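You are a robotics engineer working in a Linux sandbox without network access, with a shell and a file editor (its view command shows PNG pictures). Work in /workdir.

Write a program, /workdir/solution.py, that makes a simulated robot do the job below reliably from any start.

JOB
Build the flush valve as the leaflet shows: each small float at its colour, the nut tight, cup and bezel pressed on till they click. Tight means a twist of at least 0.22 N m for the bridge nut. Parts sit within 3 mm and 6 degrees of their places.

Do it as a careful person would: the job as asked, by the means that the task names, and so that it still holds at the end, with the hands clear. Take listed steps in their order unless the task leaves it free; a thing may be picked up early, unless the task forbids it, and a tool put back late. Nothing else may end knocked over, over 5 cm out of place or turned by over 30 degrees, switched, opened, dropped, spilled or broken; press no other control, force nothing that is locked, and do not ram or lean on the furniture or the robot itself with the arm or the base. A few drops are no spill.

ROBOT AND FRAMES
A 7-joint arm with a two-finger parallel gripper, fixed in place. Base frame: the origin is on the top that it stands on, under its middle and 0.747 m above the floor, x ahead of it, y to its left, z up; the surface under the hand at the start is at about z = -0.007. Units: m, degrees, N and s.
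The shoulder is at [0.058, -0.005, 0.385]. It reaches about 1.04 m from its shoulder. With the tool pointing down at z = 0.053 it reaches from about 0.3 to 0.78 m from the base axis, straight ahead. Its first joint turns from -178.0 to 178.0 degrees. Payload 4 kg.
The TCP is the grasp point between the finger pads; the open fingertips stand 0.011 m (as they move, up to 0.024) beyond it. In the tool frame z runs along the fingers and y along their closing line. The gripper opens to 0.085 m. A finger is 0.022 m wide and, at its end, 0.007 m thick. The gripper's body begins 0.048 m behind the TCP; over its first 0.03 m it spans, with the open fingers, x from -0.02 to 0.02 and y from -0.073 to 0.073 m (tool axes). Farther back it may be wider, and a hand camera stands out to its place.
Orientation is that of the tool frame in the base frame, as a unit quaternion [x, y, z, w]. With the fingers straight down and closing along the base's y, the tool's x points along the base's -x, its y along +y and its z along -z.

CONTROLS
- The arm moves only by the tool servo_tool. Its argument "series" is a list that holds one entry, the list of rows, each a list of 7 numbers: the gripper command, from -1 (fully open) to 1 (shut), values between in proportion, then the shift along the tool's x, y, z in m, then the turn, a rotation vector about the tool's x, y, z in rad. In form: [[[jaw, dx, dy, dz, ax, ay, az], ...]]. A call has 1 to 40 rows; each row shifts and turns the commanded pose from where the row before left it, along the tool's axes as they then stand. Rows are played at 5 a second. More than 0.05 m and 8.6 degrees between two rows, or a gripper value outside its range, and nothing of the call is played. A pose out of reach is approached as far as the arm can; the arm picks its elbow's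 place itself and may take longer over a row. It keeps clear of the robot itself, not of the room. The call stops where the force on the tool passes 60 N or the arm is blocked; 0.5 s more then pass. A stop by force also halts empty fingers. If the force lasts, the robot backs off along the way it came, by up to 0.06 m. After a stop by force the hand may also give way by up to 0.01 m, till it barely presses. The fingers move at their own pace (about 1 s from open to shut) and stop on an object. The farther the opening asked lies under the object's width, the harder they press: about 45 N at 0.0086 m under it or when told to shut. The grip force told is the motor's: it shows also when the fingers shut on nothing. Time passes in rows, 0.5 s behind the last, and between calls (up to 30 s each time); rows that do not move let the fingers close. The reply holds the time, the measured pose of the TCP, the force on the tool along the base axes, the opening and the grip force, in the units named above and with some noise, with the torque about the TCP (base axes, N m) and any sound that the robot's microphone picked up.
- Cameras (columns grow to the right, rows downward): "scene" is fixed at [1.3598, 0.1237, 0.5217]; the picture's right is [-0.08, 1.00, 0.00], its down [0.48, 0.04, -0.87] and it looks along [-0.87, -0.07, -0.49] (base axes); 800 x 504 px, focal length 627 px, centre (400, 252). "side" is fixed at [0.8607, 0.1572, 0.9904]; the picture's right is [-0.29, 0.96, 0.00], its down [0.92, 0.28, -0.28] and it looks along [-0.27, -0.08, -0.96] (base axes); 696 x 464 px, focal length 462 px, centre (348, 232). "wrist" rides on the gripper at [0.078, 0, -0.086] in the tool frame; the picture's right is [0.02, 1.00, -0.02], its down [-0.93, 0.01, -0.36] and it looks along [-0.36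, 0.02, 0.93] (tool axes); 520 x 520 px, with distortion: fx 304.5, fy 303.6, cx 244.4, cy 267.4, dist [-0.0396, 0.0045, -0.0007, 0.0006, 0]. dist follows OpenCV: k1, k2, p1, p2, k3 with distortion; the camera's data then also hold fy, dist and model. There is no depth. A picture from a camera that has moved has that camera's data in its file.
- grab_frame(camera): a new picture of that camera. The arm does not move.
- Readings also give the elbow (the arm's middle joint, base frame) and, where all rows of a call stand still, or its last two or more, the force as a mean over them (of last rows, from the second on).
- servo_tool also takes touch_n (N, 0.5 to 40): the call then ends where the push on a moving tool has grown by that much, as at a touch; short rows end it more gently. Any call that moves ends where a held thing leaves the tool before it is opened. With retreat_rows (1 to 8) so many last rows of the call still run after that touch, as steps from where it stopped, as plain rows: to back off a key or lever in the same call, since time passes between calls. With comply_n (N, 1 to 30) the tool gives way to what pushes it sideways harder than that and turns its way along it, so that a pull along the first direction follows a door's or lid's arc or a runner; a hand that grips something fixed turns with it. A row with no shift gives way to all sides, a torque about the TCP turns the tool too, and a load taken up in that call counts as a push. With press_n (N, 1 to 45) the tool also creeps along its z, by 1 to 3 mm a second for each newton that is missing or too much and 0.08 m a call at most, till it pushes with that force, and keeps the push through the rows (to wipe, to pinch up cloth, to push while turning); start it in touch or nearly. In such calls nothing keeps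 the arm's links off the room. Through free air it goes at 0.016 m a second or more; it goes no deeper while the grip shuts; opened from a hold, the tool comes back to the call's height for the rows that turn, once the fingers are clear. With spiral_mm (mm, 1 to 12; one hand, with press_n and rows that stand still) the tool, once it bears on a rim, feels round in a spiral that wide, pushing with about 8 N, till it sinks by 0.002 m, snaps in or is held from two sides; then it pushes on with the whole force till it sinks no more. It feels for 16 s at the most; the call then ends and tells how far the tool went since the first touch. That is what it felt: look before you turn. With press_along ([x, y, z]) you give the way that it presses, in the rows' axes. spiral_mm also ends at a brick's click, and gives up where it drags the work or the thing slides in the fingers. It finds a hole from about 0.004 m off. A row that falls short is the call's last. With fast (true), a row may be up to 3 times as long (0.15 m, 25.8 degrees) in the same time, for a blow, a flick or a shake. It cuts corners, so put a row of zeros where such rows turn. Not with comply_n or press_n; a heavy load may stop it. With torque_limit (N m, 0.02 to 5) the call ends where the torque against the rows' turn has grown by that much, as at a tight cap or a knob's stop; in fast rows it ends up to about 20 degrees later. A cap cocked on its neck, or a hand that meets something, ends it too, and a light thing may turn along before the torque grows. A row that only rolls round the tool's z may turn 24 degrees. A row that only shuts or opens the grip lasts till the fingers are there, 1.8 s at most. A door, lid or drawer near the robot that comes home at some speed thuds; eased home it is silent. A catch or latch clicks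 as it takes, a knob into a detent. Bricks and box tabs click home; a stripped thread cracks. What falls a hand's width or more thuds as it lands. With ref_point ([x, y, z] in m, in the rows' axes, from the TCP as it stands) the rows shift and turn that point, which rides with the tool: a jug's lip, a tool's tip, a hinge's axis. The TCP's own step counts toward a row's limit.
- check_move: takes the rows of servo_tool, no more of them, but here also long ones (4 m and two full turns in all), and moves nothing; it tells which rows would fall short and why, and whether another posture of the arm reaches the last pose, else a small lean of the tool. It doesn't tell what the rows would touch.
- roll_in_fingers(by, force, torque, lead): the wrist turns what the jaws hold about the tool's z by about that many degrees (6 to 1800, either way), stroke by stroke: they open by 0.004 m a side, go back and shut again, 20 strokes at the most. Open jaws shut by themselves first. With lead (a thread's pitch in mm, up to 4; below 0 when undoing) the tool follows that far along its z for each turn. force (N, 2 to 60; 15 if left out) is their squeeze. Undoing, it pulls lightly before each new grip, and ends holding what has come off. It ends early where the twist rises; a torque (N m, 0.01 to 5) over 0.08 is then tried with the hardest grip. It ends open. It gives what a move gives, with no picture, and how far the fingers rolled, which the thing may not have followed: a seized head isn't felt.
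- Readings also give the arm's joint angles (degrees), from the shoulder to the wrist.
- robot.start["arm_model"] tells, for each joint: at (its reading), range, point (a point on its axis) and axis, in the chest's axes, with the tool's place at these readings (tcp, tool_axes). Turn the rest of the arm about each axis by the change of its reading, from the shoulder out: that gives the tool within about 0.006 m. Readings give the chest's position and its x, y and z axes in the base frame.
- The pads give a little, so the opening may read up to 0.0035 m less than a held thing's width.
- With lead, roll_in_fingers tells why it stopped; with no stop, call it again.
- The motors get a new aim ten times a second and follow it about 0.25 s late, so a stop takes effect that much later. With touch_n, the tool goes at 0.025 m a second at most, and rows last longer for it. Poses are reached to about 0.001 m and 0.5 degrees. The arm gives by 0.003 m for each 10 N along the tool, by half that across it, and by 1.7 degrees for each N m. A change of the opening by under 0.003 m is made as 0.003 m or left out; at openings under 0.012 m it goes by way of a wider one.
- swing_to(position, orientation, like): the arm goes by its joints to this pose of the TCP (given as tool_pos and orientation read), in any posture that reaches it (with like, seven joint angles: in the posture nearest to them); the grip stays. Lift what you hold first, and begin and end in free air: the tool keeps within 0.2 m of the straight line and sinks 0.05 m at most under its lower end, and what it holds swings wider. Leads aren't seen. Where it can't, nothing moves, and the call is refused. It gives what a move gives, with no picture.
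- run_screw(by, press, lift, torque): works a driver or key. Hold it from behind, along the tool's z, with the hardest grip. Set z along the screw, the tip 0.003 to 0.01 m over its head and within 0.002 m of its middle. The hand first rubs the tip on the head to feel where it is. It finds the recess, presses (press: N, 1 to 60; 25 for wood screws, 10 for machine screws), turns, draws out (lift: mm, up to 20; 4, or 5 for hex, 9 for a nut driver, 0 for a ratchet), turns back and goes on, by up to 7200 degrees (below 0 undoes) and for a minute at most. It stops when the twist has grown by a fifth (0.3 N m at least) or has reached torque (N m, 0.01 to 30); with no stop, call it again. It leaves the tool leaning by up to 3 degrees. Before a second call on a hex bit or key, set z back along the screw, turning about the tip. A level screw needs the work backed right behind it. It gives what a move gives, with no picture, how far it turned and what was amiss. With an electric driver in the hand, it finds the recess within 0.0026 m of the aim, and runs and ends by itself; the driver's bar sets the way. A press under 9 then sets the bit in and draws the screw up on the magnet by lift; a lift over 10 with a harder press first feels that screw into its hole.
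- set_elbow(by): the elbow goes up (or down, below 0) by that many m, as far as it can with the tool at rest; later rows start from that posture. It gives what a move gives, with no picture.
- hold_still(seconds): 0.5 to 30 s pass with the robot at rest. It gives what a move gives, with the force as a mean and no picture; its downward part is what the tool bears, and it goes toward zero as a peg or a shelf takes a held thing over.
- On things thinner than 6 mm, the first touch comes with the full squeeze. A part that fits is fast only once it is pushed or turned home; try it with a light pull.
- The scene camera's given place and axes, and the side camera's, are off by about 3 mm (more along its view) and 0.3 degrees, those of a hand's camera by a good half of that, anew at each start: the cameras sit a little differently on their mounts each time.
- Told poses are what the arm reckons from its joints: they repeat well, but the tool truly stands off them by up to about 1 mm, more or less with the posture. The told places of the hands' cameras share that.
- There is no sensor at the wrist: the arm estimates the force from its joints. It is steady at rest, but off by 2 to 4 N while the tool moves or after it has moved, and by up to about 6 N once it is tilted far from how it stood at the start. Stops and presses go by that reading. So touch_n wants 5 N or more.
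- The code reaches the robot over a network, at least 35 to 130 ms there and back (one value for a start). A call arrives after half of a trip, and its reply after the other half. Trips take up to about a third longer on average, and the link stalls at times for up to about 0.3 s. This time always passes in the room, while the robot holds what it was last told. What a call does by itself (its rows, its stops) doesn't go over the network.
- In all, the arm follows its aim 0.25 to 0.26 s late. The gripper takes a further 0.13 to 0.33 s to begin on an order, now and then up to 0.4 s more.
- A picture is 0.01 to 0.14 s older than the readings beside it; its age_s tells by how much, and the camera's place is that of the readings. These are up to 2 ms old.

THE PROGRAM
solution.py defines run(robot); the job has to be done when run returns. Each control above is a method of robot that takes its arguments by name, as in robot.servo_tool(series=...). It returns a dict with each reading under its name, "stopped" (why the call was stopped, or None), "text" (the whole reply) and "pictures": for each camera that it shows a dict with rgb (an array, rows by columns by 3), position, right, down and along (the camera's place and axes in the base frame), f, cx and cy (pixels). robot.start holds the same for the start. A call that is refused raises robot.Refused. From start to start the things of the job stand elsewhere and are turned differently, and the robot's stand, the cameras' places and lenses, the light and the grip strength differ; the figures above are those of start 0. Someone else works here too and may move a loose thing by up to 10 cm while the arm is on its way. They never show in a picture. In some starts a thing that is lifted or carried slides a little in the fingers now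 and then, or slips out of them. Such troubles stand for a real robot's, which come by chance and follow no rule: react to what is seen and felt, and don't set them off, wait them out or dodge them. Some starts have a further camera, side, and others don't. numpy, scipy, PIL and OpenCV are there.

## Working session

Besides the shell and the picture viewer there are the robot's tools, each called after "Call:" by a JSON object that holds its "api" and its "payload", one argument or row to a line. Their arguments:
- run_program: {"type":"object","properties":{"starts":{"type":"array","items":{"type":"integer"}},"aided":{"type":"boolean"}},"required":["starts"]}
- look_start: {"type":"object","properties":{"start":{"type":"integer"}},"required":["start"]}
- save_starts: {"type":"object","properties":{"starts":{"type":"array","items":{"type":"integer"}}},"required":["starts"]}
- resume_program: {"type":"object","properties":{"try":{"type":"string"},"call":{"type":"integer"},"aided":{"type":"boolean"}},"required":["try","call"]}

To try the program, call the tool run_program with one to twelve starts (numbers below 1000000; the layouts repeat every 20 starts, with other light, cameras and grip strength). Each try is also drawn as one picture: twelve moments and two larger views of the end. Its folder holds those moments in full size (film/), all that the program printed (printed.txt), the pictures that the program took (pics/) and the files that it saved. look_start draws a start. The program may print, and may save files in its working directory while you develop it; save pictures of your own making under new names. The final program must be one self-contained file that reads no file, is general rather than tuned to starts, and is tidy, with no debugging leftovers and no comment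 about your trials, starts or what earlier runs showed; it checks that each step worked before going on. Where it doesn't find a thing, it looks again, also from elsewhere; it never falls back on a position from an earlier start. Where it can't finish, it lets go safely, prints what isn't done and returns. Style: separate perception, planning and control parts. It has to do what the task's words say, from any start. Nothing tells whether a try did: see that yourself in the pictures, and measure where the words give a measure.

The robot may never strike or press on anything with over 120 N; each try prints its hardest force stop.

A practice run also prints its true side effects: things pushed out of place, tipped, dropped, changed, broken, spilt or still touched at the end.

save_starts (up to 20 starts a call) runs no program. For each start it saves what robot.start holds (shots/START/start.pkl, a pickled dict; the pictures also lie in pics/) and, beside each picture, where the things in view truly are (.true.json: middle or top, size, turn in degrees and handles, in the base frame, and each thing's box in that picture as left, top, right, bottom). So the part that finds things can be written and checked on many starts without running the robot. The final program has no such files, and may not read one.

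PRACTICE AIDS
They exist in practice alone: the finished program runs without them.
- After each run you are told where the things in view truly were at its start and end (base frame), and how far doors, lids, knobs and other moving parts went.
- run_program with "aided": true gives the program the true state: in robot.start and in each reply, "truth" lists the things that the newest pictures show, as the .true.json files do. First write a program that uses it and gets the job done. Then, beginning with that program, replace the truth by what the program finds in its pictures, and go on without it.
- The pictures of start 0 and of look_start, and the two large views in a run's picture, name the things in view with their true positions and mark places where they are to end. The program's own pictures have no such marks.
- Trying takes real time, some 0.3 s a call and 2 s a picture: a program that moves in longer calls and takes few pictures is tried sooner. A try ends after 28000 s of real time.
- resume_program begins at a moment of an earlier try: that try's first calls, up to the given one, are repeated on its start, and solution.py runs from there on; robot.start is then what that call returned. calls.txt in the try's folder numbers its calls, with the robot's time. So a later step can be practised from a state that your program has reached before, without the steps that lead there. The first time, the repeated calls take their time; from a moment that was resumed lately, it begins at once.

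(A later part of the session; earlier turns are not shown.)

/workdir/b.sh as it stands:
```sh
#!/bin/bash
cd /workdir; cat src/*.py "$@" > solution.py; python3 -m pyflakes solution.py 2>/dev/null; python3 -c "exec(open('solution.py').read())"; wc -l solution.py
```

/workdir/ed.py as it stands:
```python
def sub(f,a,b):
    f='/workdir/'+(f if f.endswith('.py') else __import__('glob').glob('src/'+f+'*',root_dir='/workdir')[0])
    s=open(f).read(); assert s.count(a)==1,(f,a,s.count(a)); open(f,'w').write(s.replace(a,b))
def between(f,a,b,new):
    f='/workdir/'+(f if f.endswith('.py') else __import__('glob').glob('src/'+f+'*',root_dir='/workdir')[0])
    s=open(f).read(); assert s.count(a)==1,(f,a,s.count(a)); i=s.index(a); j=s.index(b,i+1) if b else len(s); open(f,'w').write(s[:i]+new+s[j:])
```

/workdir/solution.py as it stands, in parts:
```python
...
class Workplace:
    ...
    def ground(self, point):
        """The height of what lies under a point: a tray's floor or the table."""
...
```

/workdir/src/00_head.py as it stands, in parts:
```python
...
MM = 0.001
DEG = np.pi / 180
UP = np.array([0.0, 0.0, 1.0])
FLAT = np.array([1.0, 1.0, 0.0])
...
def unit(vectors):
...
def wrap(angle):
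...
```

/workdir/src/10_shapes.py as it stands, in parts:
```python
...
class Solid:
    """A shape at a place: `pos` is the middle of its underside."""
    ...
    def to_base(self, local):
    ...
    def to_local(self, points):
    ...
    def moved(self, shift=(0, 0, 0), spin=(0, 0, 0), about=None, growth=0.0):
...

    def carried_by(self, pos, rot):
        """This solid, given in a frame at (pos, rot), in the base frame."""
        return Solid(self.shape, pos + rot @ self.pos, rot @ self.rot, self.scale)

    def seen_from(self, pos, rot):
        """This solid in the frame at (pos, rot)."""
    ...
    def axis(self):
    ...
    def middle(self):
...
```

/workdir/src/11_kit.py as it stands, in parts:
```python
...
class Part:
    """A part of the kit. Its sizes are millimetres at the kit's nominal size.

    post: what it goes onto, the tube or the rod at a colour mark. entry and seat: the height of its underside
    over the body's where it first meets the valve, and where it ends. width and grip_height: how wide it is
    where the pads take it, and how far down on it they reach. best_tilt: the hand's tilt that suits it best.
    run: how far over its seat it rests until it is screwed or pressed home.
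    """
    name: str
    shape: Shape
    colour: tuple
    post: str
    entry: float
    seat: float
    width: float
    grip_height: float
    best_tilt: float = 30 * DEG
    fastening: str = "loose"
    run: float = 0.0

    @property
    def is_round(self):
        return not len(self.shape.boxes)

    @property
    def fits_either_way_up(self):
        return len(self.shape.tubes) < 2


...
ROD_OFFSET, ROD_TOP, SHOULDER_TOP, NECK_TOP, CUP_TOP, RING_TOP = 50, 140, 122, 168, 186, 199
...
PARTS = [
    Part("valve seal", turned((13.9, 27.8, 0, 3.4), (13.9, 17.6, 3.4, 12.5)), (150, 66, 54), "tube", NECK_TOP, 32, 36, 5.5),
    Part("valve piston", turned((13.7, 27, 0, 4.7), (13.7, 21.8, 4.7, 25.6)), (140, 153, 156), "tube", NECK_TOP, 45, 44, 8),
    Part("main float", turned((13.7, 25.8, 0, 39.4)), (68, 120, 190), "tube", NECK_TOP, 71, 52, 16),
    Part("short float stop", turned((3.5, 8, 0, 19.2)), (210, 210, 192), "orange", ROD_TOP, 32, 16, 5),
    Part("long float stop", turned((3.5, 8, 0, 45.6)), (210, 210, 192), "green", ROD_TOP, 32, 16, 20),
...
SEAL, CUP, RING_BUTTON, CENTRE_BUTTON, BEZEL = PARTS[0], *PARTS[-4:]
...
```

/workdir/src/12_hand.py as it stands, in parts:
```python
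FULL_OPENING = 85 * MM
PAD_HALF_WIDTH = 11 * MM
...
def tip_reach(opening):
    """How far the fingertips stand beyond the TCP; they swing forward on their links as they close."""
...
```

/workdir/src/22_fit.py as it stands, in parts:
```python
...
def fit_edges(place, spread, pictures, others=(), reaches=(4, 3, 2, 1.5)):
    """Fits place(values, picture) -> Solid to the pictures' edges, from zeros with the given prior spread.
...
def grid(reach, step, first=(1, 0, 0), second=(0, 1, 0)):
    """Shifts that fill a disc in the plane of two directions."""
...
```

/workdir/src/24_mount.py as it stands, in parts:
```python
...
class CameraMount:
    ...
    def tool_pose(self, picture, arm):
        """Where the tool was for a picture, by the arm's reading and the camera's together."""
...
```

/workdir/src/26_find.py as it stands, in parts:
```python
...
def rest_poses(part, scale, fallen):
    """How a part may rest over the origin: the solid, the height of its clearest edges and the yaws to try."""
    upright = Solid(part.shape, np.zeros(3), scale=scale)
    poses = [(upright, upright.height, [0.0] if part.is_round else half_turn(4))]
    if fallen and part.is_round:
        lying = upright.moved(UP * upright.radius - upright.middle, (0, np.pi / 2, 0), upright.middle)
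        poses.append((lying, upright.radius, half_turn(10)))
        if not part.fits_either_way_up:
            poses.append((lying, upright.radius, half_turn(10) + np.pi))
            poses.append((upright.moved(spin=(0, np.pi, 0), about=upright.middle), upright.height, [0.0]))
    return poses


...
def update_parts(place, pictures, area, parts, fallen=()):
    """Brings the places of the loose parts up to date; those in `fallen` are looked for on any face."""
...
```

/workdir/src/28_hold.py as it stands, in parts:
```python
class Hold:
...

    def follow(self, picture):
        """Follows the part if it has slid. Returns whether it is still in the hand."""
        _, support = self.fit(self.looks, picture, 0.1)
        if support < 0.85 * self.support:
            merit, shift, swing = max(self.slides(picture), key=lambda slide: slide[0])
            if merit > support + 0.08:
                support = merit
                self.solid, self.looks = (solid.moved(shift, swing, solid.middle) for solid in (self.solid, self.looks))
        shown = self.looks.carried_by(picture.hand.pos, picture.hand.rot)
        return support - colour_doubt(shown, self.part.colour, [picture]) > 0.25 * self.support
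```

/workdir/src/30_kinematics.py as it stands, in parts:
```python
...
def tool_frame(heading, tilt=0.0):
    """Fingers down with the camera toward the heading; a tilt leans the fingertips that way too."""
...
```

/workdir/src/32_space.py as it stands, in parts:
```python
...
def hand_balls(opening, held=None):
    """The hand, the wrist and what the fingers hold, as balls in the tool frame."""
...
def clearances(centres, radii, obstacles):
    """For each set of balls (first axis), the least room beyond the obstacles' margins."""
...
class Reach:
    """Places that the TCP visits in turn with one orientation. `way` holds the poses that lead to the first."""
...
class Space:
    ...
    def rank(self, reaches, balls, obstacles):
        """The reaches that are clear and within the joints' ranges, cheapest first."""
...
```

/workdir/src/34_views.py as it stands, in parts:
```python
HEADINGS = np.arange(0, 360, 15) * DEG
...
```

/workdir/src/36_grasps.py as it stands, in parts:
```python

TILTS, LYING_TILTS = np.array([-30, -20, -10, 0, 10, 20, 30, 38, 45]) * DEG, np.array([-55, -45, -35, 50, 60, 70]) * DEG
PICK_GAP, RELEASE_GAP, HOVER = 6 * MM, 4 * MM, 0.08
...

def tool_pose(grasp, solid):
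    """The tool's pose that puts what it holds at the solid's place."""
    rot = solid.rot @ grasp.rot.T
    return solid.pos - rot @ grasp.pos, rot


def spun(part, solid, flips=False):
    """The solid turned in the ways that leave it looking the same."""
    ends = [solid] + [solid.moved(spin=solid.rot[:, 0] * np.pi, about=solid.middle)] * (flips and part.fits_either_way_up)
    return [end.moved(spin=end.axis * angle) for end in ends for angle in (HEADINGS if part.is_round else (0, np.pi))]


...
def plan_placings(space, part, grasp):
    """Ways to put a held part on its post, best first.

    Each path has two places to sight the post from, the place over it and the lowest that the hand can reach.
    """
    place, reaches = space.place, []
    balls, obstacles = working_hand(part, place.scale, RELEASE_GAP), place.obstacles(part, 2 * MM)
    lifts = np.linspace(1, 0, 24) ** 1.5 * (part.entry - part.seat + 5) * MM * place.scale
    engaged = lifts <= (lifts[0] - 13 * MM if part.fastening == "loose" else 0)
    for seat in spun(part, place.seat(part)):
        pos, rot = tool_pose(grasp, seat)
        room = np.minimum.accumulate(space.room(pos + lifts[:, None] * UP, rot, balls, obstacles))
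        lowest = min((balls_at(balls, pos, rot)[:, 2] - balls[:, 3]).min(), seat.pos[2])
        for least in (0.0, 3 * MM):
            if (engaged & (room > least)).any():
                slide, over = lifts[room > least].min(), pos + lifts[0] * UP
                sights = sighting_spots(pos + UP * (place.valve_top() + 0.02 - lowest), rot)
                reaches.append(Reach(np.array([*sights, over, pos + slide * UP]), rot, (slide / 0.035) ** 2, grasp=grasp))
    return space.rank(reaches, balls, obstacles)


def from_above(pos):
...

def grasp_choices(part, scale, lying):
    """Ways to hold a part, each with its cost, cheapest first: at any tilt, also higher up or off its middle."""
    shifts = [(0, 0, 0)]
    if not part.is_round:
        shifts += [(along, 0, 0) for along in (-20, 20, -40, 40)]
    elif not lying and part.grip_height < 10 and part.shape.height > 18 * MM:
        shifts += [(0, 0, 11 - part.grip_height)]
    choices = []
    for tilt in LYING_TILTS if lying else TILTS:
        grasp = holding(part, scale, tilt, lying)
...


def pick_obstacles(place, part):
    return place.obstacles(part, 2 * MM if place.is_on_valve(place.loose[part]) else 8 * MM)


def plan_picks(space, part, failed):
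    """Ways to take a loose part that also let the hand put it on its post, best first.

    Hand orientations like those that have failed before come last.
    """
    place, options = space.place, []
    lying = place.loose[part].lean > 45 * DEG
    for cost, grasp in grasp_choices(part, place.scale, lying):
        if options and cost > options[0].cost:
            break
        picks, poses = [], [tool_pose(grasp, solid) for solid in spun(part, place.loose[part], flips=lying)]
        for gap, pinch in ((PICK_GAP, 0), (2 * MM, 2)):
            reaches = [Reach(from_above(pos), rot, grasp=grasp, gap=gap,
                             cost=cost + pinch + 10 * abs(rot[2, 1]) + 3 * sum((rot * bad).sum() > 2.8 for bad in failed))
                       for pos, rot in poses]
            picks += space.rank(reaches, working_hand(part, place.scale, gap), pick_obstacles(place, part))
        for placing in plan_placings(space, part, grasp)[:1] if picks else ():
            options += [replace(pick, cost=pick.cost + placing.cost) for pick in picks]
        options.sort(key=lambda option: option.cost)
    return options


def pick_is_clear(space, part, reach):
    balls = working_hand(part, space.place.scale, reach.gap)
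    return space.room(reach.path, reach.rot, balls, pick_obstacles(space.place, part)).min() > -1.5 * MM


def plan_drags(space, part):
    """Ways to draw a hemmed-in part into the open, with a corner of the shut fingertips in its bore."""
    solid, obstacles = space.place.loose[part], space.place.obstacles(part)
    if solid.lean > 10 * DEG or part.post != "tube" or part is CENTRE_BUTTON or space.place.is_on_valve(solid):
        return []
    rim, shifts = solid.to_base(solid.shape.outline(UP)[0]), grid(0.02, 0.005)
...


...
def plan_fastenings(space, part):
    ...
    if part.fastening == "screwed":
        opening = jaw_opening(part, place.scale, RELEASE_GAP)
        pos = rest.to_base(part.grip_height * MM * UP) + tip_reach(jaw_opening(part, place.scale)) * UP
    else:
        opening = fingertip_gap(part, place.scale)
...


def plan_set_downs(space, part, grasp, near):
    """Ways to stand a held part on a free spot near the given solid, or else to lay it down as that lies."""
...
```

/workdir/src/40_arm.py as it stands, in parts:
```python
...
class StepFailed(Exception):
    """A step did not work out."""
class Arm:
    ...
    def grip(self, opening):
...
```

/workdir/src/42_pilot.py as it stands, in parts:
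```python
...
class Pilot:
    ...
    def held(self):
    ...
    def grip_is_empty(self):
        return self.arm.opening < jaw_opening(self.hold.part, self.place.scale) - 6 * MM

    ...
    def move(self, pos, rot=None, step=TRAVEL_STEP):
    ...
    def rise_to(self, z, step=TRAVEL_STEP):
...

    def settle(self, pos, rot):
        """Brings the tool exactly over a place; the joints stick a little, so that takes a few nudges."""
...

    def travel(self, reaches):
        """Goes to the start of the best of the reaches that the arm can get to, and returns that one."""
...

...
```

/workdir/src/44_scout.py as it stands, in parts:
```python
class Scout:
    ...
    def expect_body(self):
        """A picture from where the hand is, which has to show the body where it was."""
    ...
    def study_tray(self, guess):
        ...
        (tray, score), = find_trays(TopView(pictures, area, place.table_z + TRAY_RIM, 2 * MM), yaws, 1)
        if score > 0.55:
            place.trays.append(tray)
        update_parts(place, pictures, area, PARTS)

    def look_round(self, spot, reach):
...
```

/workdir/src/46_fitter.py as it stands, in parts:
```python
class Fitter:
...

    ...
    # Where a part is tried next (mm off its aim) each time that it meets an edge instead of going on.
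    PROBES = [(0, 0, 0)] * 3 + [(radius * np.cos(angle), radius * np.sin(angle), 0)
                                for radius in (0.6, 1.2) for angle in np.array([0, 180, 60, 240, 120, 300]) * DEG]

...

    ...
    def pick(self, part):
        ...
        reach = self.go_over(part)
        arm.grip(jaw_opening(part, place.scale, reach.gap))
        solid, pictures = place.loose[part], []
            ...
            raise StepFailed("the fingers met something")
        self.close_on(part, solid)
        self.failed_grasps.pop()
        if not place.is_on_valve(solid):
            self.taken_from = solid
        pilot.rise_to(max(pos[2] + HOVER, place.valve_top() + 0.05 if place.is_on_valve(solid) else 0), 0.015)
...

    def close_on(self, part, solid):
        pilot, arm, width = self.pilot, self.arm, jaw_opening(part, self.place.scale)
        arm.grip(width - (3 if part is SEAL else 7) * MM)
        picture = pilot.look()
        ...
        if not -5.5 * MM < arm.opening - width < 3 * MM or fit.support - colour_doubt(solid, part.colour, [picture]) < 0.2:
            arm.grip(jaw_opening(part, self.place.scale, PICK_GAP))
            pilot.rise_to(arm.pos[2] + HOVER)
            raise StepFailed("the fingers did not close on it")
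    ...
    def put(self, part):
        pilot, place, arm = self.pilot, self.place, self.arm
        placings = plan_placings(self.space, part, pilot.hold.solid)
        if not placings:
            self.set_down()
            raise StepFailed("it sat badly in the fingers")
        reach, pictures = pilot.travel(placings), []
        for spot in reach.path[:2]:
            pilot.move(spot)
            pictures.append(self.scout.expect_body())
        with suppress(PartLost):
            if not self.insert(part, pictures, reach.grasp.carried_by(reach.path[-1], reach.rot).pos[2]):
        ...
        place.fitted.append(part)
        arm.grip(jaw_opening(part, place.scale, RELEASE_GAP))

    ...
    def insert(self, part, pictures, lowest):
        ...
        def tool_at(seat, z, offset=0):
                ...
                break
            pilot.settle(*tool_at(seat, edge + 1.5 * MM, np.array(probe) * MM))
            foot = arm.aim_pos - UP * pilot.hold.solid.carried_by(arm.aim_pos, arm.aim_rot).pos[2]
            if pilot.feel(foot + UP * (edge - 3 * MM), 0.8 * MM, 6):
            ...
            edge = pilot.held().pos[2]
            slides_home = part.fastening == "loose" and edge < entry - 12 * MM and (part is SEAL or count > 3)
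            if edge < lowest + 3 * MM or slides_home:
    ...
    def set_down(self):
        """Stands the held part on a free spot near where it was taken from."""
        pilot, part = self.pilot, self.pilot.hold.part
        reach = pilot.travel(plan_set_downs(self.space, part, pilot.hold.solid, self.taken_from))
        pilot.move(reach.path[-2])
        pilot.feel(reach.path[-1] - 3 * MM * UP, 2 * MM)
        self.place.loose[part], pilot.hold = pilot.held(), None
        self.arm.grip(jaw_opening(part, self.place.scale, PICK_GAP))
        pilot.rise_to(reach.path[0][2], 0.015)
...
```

```bash
cd /workdir && python3 - <<'E'
from ed import *
# --- grasps
between('36','TILTS, LYING_TILTS =','def tool_pose(grasp','''TILTS = np.radians([-30, -20, -10, 0, 10, 20, 30, 38, 45])
STEEP_TILTS = np.radians([-55, -50, -45, -35, 50, 55, 60, 65, 70])
PICK_GAP, RELEASE_GAP, HOVER = 6 * MM, 4 * MM, 0.08


def jaw_opening(part, grasp, gap=0.0):
    """The opening that leaves a gap beside a part. Taken from its underside, a part is held at its widest."""
    width = 2 * grasp.radius if grasp.axis[2] > 0 else part.width * MM * grasp.scale
    return min(width + 2 * gap, FULL_OPENING)


def working_hand(part, grasp, gap):
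    """The room that the hand takes up between holding the part and standing open around it."""
    return np.unique(np.vstack([hand_balls(jaw_opening(part, grasp, each)) for each in (0, gap)]), axis=0)


def holding(part, scale, tilt, lean=0.0):
    """The part in the tool frame when a hand with that tilt to its axis takes it from where it rests at that lean.

    On a lying part the pads must not stand out beyond its side, which rests on the ground. A soft part
    is taken near the pads' corners, so that it bulges evenly round them.
    """
    rot, side = tool_frame(0, tilt), np.copysign(PAD_HALF_WIDTH, tilt)
    solid = Solid(part.shape, np.zeros(3), scale=scale)
    offset = PAD_HALF_WIDTH * (np.cos(tilt) - abs(np.sin(tilt))) ** (3 if part.is_soft else 1)
    height = part.grip_height * MM * scale
    if lean > 135 * DEG:
        solid, height = solid.upside_down(), 2.5 * MM
    elif lean > 45 * DEG:
        offset = max(offset, 2 * PAD_HALF_WIDTH * np.cos(tilt) - part.width * MM * scale / 2 + 2.5 * MM, 0)
        height = min(height, solid.height - 9 * MM - offset * abs(np.tan(tilt)))
    corner = rot @ (-side, 0, tip_reach(jaw_opening(part, solid.seen_from(np.zeros(3), rot))))
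    return solid.moved(corner + (np.sign(side) * offset, 0, -height)).seen_from(np.zeros(3), rot)


''')
sub('36','[solid.moved(spin=solid.rot[:, 0] * np.pi, about=solid.middle)] * (flips','[solid.upside_down()] * (flips')
sub('10','''    def carried_by(self''','''    def upside_down(self):
        return self.moved(spin=self.rot[:, 1] * np.pi, about=self.middle)

    def carried_by(self''')
sub('26','poses.append((upright.moved(spin=(0, np.pi, 0), about=upright.middle), upright.height, [0.0]))','poses.append((upright.upside_down(), upright.height, [0.0]))')
between('36','''    place, reaches = space.place, []
    balls, obstacles = working_hand(part, place.scale, RELEASE_GAP)''','''        room = np.minimum.accumulate''','''    place, reaches = space.place, []
    if grasp.axis[2] > 0:
        return []
    balls, obstacles = working_hand(part, grasp, RELEASE_GAP), place.obstacles(part, 2 * MM)
    # Squeezed out of round, a soft part would jam on the tube, so it is let go just below the shoulder.
    end = SHOULDER_TOP - 5 if part.is_soft else part.seat
    lifts = np.linspace(1, 0, 24) ** 1.5 * (part.entry - end + 5) * MM * place.scale
    engaged = lifts <= (lifts[0] - 13 * MM if part.fastening == "loose" else 0)
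    for seat in spun(part, place.seat(part, end)):
        pos, rot = tool_pose(grasp, seat)
''')
between('36','def grasp_choices','def pick_obstacles','''def grasp_choices(part, solid):
    """Ways to hold a part, each with its cost, cheapest first: at any tilt, also higher up or off its middle."""
    stands, shifts = solid.lean < 45 * DEG, [(0, 0, 0)]
    if not part.is_round:
        shifts += [(along, 0, 0) for along in (-20, 20, -40, 40)]
    elif stands and part.grip_height < 10 and part.shape.height > 18 * MM:
        shifts += [(0, 0, 11 - part.grip_height)]
    choices = []
    for tilt in TILTS if stands else STEEP_TILTS:
        grasp = holding(part, solid.scale, tilt, solid.lean)
        for shift in shifts:
            cost = stands * abs(tilt - part.best_tilt) / (15 * DEG) + abs(shift[0]) / 20 + shift[2] / 3
            choices.append((cost, grasp.moved(-grasp.rot @ shift * MM)))
    return sorted(choices, key=lambda choice: choice[0])


''')
between('36','def plan_picks','def plan_drags','''def plan_picks(space, part, failed):
    """Ways to take a loose part that let the hand put it on its post, or else stand it up, best first.

    Hand orientations like those that have failed before come last.
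    """
    solid, options = space.place.loose[part], []
    fallen = solid.lean > 45 * DEG
    for cost, grasp in grasp_choices(part, solid):
        if options and cost > options[0].cost:
            break
        picks, poses = [], [tool_pose(grasp, each) for each in spun(part, solid, flips=fallen)]
        for gap, pinch in ((PICK_GAP, 0), (2 * MM, 2)):
            reaches = []
            for pos, rot in poses:
                failures = sum((rot * bad).sum() > 2.8 for bad in failed)
                reaches.append(Reach(from_above(pos), rot, cost + pinch + 10 * abs(rot[2, 1]) + 3 * failures, grasp, gap))
            picks += space.rank(reaches, working_hand(part, grasp, gap), pick_obstacles(space.place, part))
        if picks:
            onward = [reach.cost for reach in plan_placings(space, part, grasp)]
            if fallen and not onward:
                onward = [reach.cost + 10 for reach in plan_set_downs(space, part, grasp, solid.middle)]
            options += [replace(pick, cost=pick.cost + onward[0]) for pick in picks if onward]
            options.sort(key=lambda option: option.cost)
    return options


def pick_is_clear(space, part, reach):
    balls = working_hand(part, reach.grasp, reach.gap)
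    return space.room(reach.path, reach.rot, balls, pick_obstacles(space.place, part)).min() > -1.5 * MM


''')
sub('36','''        opening = jaw_opening(part, place.scale, RELEASE_GAP)
        pos = rest.to_base(part.grip_height * MM * UP) + tip_reach(jaw_opening(part, place.scale)) * UP
''','''        grasp = holding(part, place.scale, 0.0)
        opening, (pos, _) = jaw_opening(part, grasp, RELEASE_GAP), tool_pose(grasp, rest)
''')
between('36','def plan_set_downs',None,'''def resting_tilts(part, grasp):
    """Tilts of the hand at which a held part comes to stand, or else to lie, when it is let go; each with its lean."""
    upright, tipping = np.arctan2(grasp.axis[0], -grasp.axis[2]), np.arctan2(grasp.radius, grasp.height / 2)
    tilts = [(upright, 0.0)] + [(tilt, abs(wrap(tilt - upright))) for tilt in STEEP_TILTS if abs(upright) > 50 * DEG]
    tilts = [(tilt, lean) for tilt, lean in tilts if lean < tipping]
    if tipping < 66 * DEG:
        tilts += [(wrap(upright + side * np.pi / 2), np.pi / 2) for side in (-1, 1)]
    return [(tilt, lean) for tilt, lean in tilts if abs(tilt) < 75 * DEG]


def plan_set_downs(space, part, grasp, near):
    """Ways to set a held part down on a free spot near a point, as nearly upright as the hand can."""
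    place, reaches = space.place, []
    spots = [spot * FLAT + UP * place.ground(spot) for spot in near + grid(0.09, 0.03)]
    room = clearances(np.array(spots)[:, None] + 5 * MM * UP, grasp.radius + 5 * MM, place.obstacles(part))
    costs = [np.linalg.norm(spot - near) / 0.06 - free / 0.01 for spot, free in zip(spots, room)]
    for best, (tilt, lean), heading in product(np.argsort(costs)[:8], resting_tilts(part, grasp), HEADINGS[::2]):
        rot = tool_frame(heading, tilt)
        solid = grasp.carried_by(np.zeros(3), rot)
        pos = spots[best] - solid.middle + UP * (solid.highest - solid.middle[2] + MM)
        reaches.append(Reach(from_above(pos), rot, costs[best] + lean / (5 * DEG)))
    return space.rank(reaches, np.r_[working_hand(part, grasp, PICK_GAP), hand_balls(0, grasp)], place.obstacles(part))
''')
sub('11','''    run: float = 0.0
''','''    run: float = 0.0
    is_soft: bool = False
''')
sub('11','NECK_TOP, 32, 36, 5.5),','NECK_TOP, 32, 36, 4.6, is_soft=True),')
# --- hold
sub('28','''    def follow(self, picture):''','''    def trim(self, picture):
        """Follows a slight creep across the line of sight, in a picture with nothing close behind the part."""
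        hand = picture.hand
        across = unit(np.cross((0, 1, 0), self.looks.middle - hand.to_local(picture.eye)))
        picture = copy.copy(picture)
        picture.held = None
        fit = fit_edges(lambda values, _: self.looks.moved(values * across).carried_by(hand.pos, hand.rot),
                        [0.5 * MM], [picture], reaches=(3, 2, 1.5))
        self.solid, self.looks = self.solid.moved(fit.values * across), self.looks.moved(fit.values * across)

    def follow(self, picture):''')
# --- pilot
sub('42','jaw_opening(self.hold.part, self.place.scale) - 6 * MM','jaw_opening(self.hold.part, self.hold.solid) - 7 * MM')
between('42','    def settle','    def travel','''    def settle(self, pos, rot, sway=4 * MM):
        """Brings the fingertips, or the underside of what they hold, exactly to their place for a pose of the tool.

        The joints stick a little, but alike on the same way, so it comes the same way again with its aim corrected.
        """
        point = self.hold.solid.pos if self.hold else UP * tip_reach(self.arm.opening)
        way = np.outer([1, 1, 0, 0, 0, 0], sway * unit(np.cross(UP, pos))) + np.outer([6, 6, 6, 6, 3, 0], MM * UP)
        aim = pos
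        for gain in (1.0, 0.6, 0.6, 0.5, 0.5):
            self.follow((aim + way, np.array([rot] * len(way))))
            miss = FLAT * (self.arm.pos - pos + (self.arm.rot - rot) @ point)
            if np.linalg.norm(miss) < 0.28 * MM:
                return
            aim = aim - gain * miss

''')
# --- scout
sub('44','''        if score > 0.55:
            place.trays.append(tray)
        update_parts(place, pictures, area, PARTS)
''','''        known = len(place.loose)
        place.trays.append(tray)
        update_parts(place, pictures, area, PARTS)
        if score < 0.55 or len(place.loose) <= known:
            place.trays.pop()
''')
# --- fitter
sub('46','''[(0, 0, 0)] * 3 + [(radius * np.cos(angle), radius * np.sin(angle), 0)
                                for radius in (0.6, 1.2)''','''[(0, 0, 0)] * 2 + [(radius * np.cos(angle), radius * np.sin(angle), 0)
                                for radius in (0.8, 1.5)''')
sub('46','arm.grip(jaw_opening(part, place.scale, reach.gap))','arm.grip(jaw_opening(part, reach.grasp, reach.gap))')
sub('46','self.close_on(part, solid)','self.close_on(part, solid, reach.grasp)')
sub('46','self.taken_from = solid','self.taken_from = solid.middle')
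sub('46','''    def close_on(self, part, solid):
        pilot, arm, width = self.pilot, self.arm, jaw_opening(part, self.place.scale)
        arm.grip(width - (3 if part is SEAL else 7) * MM)''','''    def close_on(self, part, solid, grasp):
        pilot, arm, width = self.pilot, self.arm, jaw_opening(part, grasp)
        arm.grip(width - (3 if part.is_soft else 9) * MM)''')
sub('46','''            arm.grip(jaw_opening(part, self.place.scale, PICK_GAP))
            pilot.rise_to(arm.pos[2] + HOVER)''','''            arm.grip(jaw_opening(part, grasp, PICK_GAP))
            pilot.rise_to(arm.pos[2] + HOVER)''')
sub('46','''        placings = plan_placings(self.space, part, pilot.hold.solid)
        if not placings:
            self.set_down()
            raise StepFailed("it sat badly in the fingers")
        reach, pictures = pilot.travel(placings), []
        for spot in reach.path[:2]:
            pilot.move(spot)
            pictures.append(self.scout.expect_body())
''','''        try:
            reach, pictures = pilot.travel(plan_placings(self.space, part, pilot.hold.solid)), []
        except NoWay:
            self.set_down()
            raise StepFailed("it has to be taken another way") from None
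        for spot in reach.path[:2]:
            pilot.move(spot)
            pictures.append(self.scout.expect_body())
            pilot.hold.trim(pictures[-1])
''')
sub('46','arm.grip(jaw_opening(part, place.scale, RELEASE_GAP))','arm.grip(jaw_opening(part, reach.grasp, RELEASE_GAP))')
sub('46','''            pilot.settle(*tool_at(seat, edge + 1.5 * MM, np.array(probe) * MM))
''','''            on_post = edge < entry - 3 * MM
            pilot.settle(*tool_at(seat, edge + 1.5 * MM, np.array(probe) * MM), sway=0 if on_post else 4 * MM)
''')
sub('46','and (part is SEAL or count > 3)','and count > 3')
sub('46','''        pilot, part = self.pilot, self.pilot.hold.part
        reach = pilot.travel(plan_set_downs(self.space, part, pilot.hold.solid, self.taken_from))''','''        pilot, part, grasp = self.pilot, self.pilot.hold.part, self.pilot.hold.solid
        reach = pilot.travel(plan_set_downs(self.space, part, grasp, self.taken_from))''')
sub('46','''        self.place.loose[part], pilot.hold = pilot.held(), None
        self.arm.grip(jaw_opening(part, self.place.scale, PICK_GAP))''','''        self.place.last_seen[part], pilot.hold = pilot.held().middle, None
        self.arm.grip(jaw_opening(part, grasp, PICK_GAP))''')
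E
grep -n "check_grip\|jaw_opening" src/4*.py; ./b.sh dbg.py; cat src/30_kinematics.py | sed -n 30,100p
```

```text
src/42_pilot.py:40:        return self.arm.opening < jaw_opening(self.hold.part, self.hold.solid) - 7 * MM
src/42_pilot.py:116:        self.check_grip()
src/46_fitter.py:45:        arm.grip(jaw_opening(part, reach.grasp, reach.gap))
src/46_fitter.py:91:        pilot, arm, width = self.pilot, self.arm, jaw_opening(part, grasp)
src/46_fitter.py:97:            arm.grip(jaw_opening(part, grasp, PICK_GAP))
src/46_fitter.py:121:        arm.grip(jaw_opening(part, reach.grasp, RELEASE_GAP))
src/46_fitter.py:233:        self.arm.grip(jaw_opening(part, grasp, PICK_GAP))
2112 solution.py
    def forward(self, joints):
        """TCP, tool axes, and each joint's point and axis."""
        rot, shift = np.tile(np.eye(3), (len(joints), 1, 1)), np.zeros((len(joints), 3))
        points, axes = [], []
        for point, axis, angles in zip(self.points, self.axes, np.transpose(joints)):
            points.append(rot @ point + shift)
            axes.append(rot @ axis)
            rot = rot @ turns_about(axis, angles)
            shift = points[-1] - rot @ point
        return rot @ self.tcp + shift, rot @ self.tool, np.stack(points, 1), np.stack(axes, 1)

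    def follow(self, joints, pos, rot, rounds=8):
        """The postures that the smallest joint motions lead to at the given poses, and which of them get there."""
        for _ in range(rounds):
            tcp, tool, points, axes = self.forward(joints)
            miss = np.c_[pos - tcp, 0.3 * turn_vector(rot @ tool.transpose(0, 2, 1))]
            if np.abs(miss).max() < 0.3 * MM:
                break
            slopes = np.concatenate([np.cross(axes, tcp[:, None] - points), 0.3 * axes], 2)
            pull = np.linalg.solve(slopes.transpose(0, 2, 1) @ slopes + 1e-4 * np.eye(6), miss[..., None])
            step = (slopes @ pull)[..., 0]
            joints = joints + step / np.maximum(1, np.abs(step).max(1, keepdims=True) / 0.4)
        return joints, np.abs(miss).max(1) < MM

    def trace(self, joints, runs):
        """For each run of poses, the postures that the arm goes through, and whether it keeps to them."""
        now, history, kept = np.tile(joints, (len(runs), 1)), [], np.ones(len(runs), bool)
        for k in range(max((len(spots) for spots, _ in runs), default=0)):
            pos, rot = (np.array([run[i][min(k, len(run[i]) - 1)] for run in runs]) for i in (0, 1))
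            now, arrived = self.follow(now, pos, rot)
            history.append(now)
            kept &= arrived
        return [(np.array(history)[:, i], kept[i]) for i in range(len(runs))]

    def postures(self, pos, rot):
        """Elbow-up postures for N poses: 2N rows, with the wrist bent one way and then the other."""
        span = pos + rot @ self.wrist - self.points[1]
        a, b = self.upper_arm, self.forearm
        length = np.clip(np.linalg.norm(span, axis=1), a - b + 0.01, a + b - 0.002)
        joints = np.zeros((len(pos), 7))
        joints[:, 0] = np.arctan2(span[:, 1], span[:, 0])
        joints[:, 1] = (np.arctan2(np.hypot(span[:, 0], span[:, 1]), span[:, 2])
                        - np.arccos((a * a + length ** 2 - b * b) / (2 * a * length)))
        joints[:, 3] = np.pi - np.arccos((a * a + b * b - length ** 2) / (2 * a * b))
        basis = np.stack([np.cross(self.axes[5], self.axes[4]), self.axes[5], self.axes[4]], 1)
        rest = basis.T @ self.tool @ self.forward(joints)[1].transpose(0, 2, 1) @ rot @ self.tool.T @ basis
        roll, bend = np.arctan2(rest[:, 1, 2], rest[:, 0, 2]), np.arccos(np.clip(rest[:, 2, 2], -1, 1))
        spin = np.arctan2(rest[:, 1, 0] - rest[:, 0, 1], rest[:, 0, 0] + rest[:, 1, 1]) - roll
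        joints[:, 4:] = np.c_[roll, bend, spin * np.sign(self.axes[4] @ self.axes[6])]
        flipped = joints * (1, 1, 1, 1, 1, -1, 1) + (0, 0, 0, 0, np.pi, 0, np.pi)
        return self.follow(wrap(np.r_[joints, flipped]), np.r_[pos, pos], np.r_[rot, rot], 5)

    def slack(self, joints):
        """How far each posture is from its nearest joint limit, or from a straight elbow."""
        room = np.minimum(joints - self.limits[:, 0], self.limits[:, 1] - joints)
        room[:, [4, 6]] = room[:, [4, 6]] / 3 - 2 * DEG
        return np.minimum(room.min(1), (joints[:, 3] - 16 * DEG) / 2)

    def best_slack(self, pos, rot):
        joints, arrived = self.postures(pos, rot)
        return np.where(arrived, self.slack(joints), -1).reshape(2, -1).max(0)

    def forearm_points(self, joints):
        points = self.forward(joints)[2]
        share = np.linspace(0, 1, 7)[:, None]
        return points[:, None, 3] + share * (points[:, None, 5] - points[:, None, 3])
```

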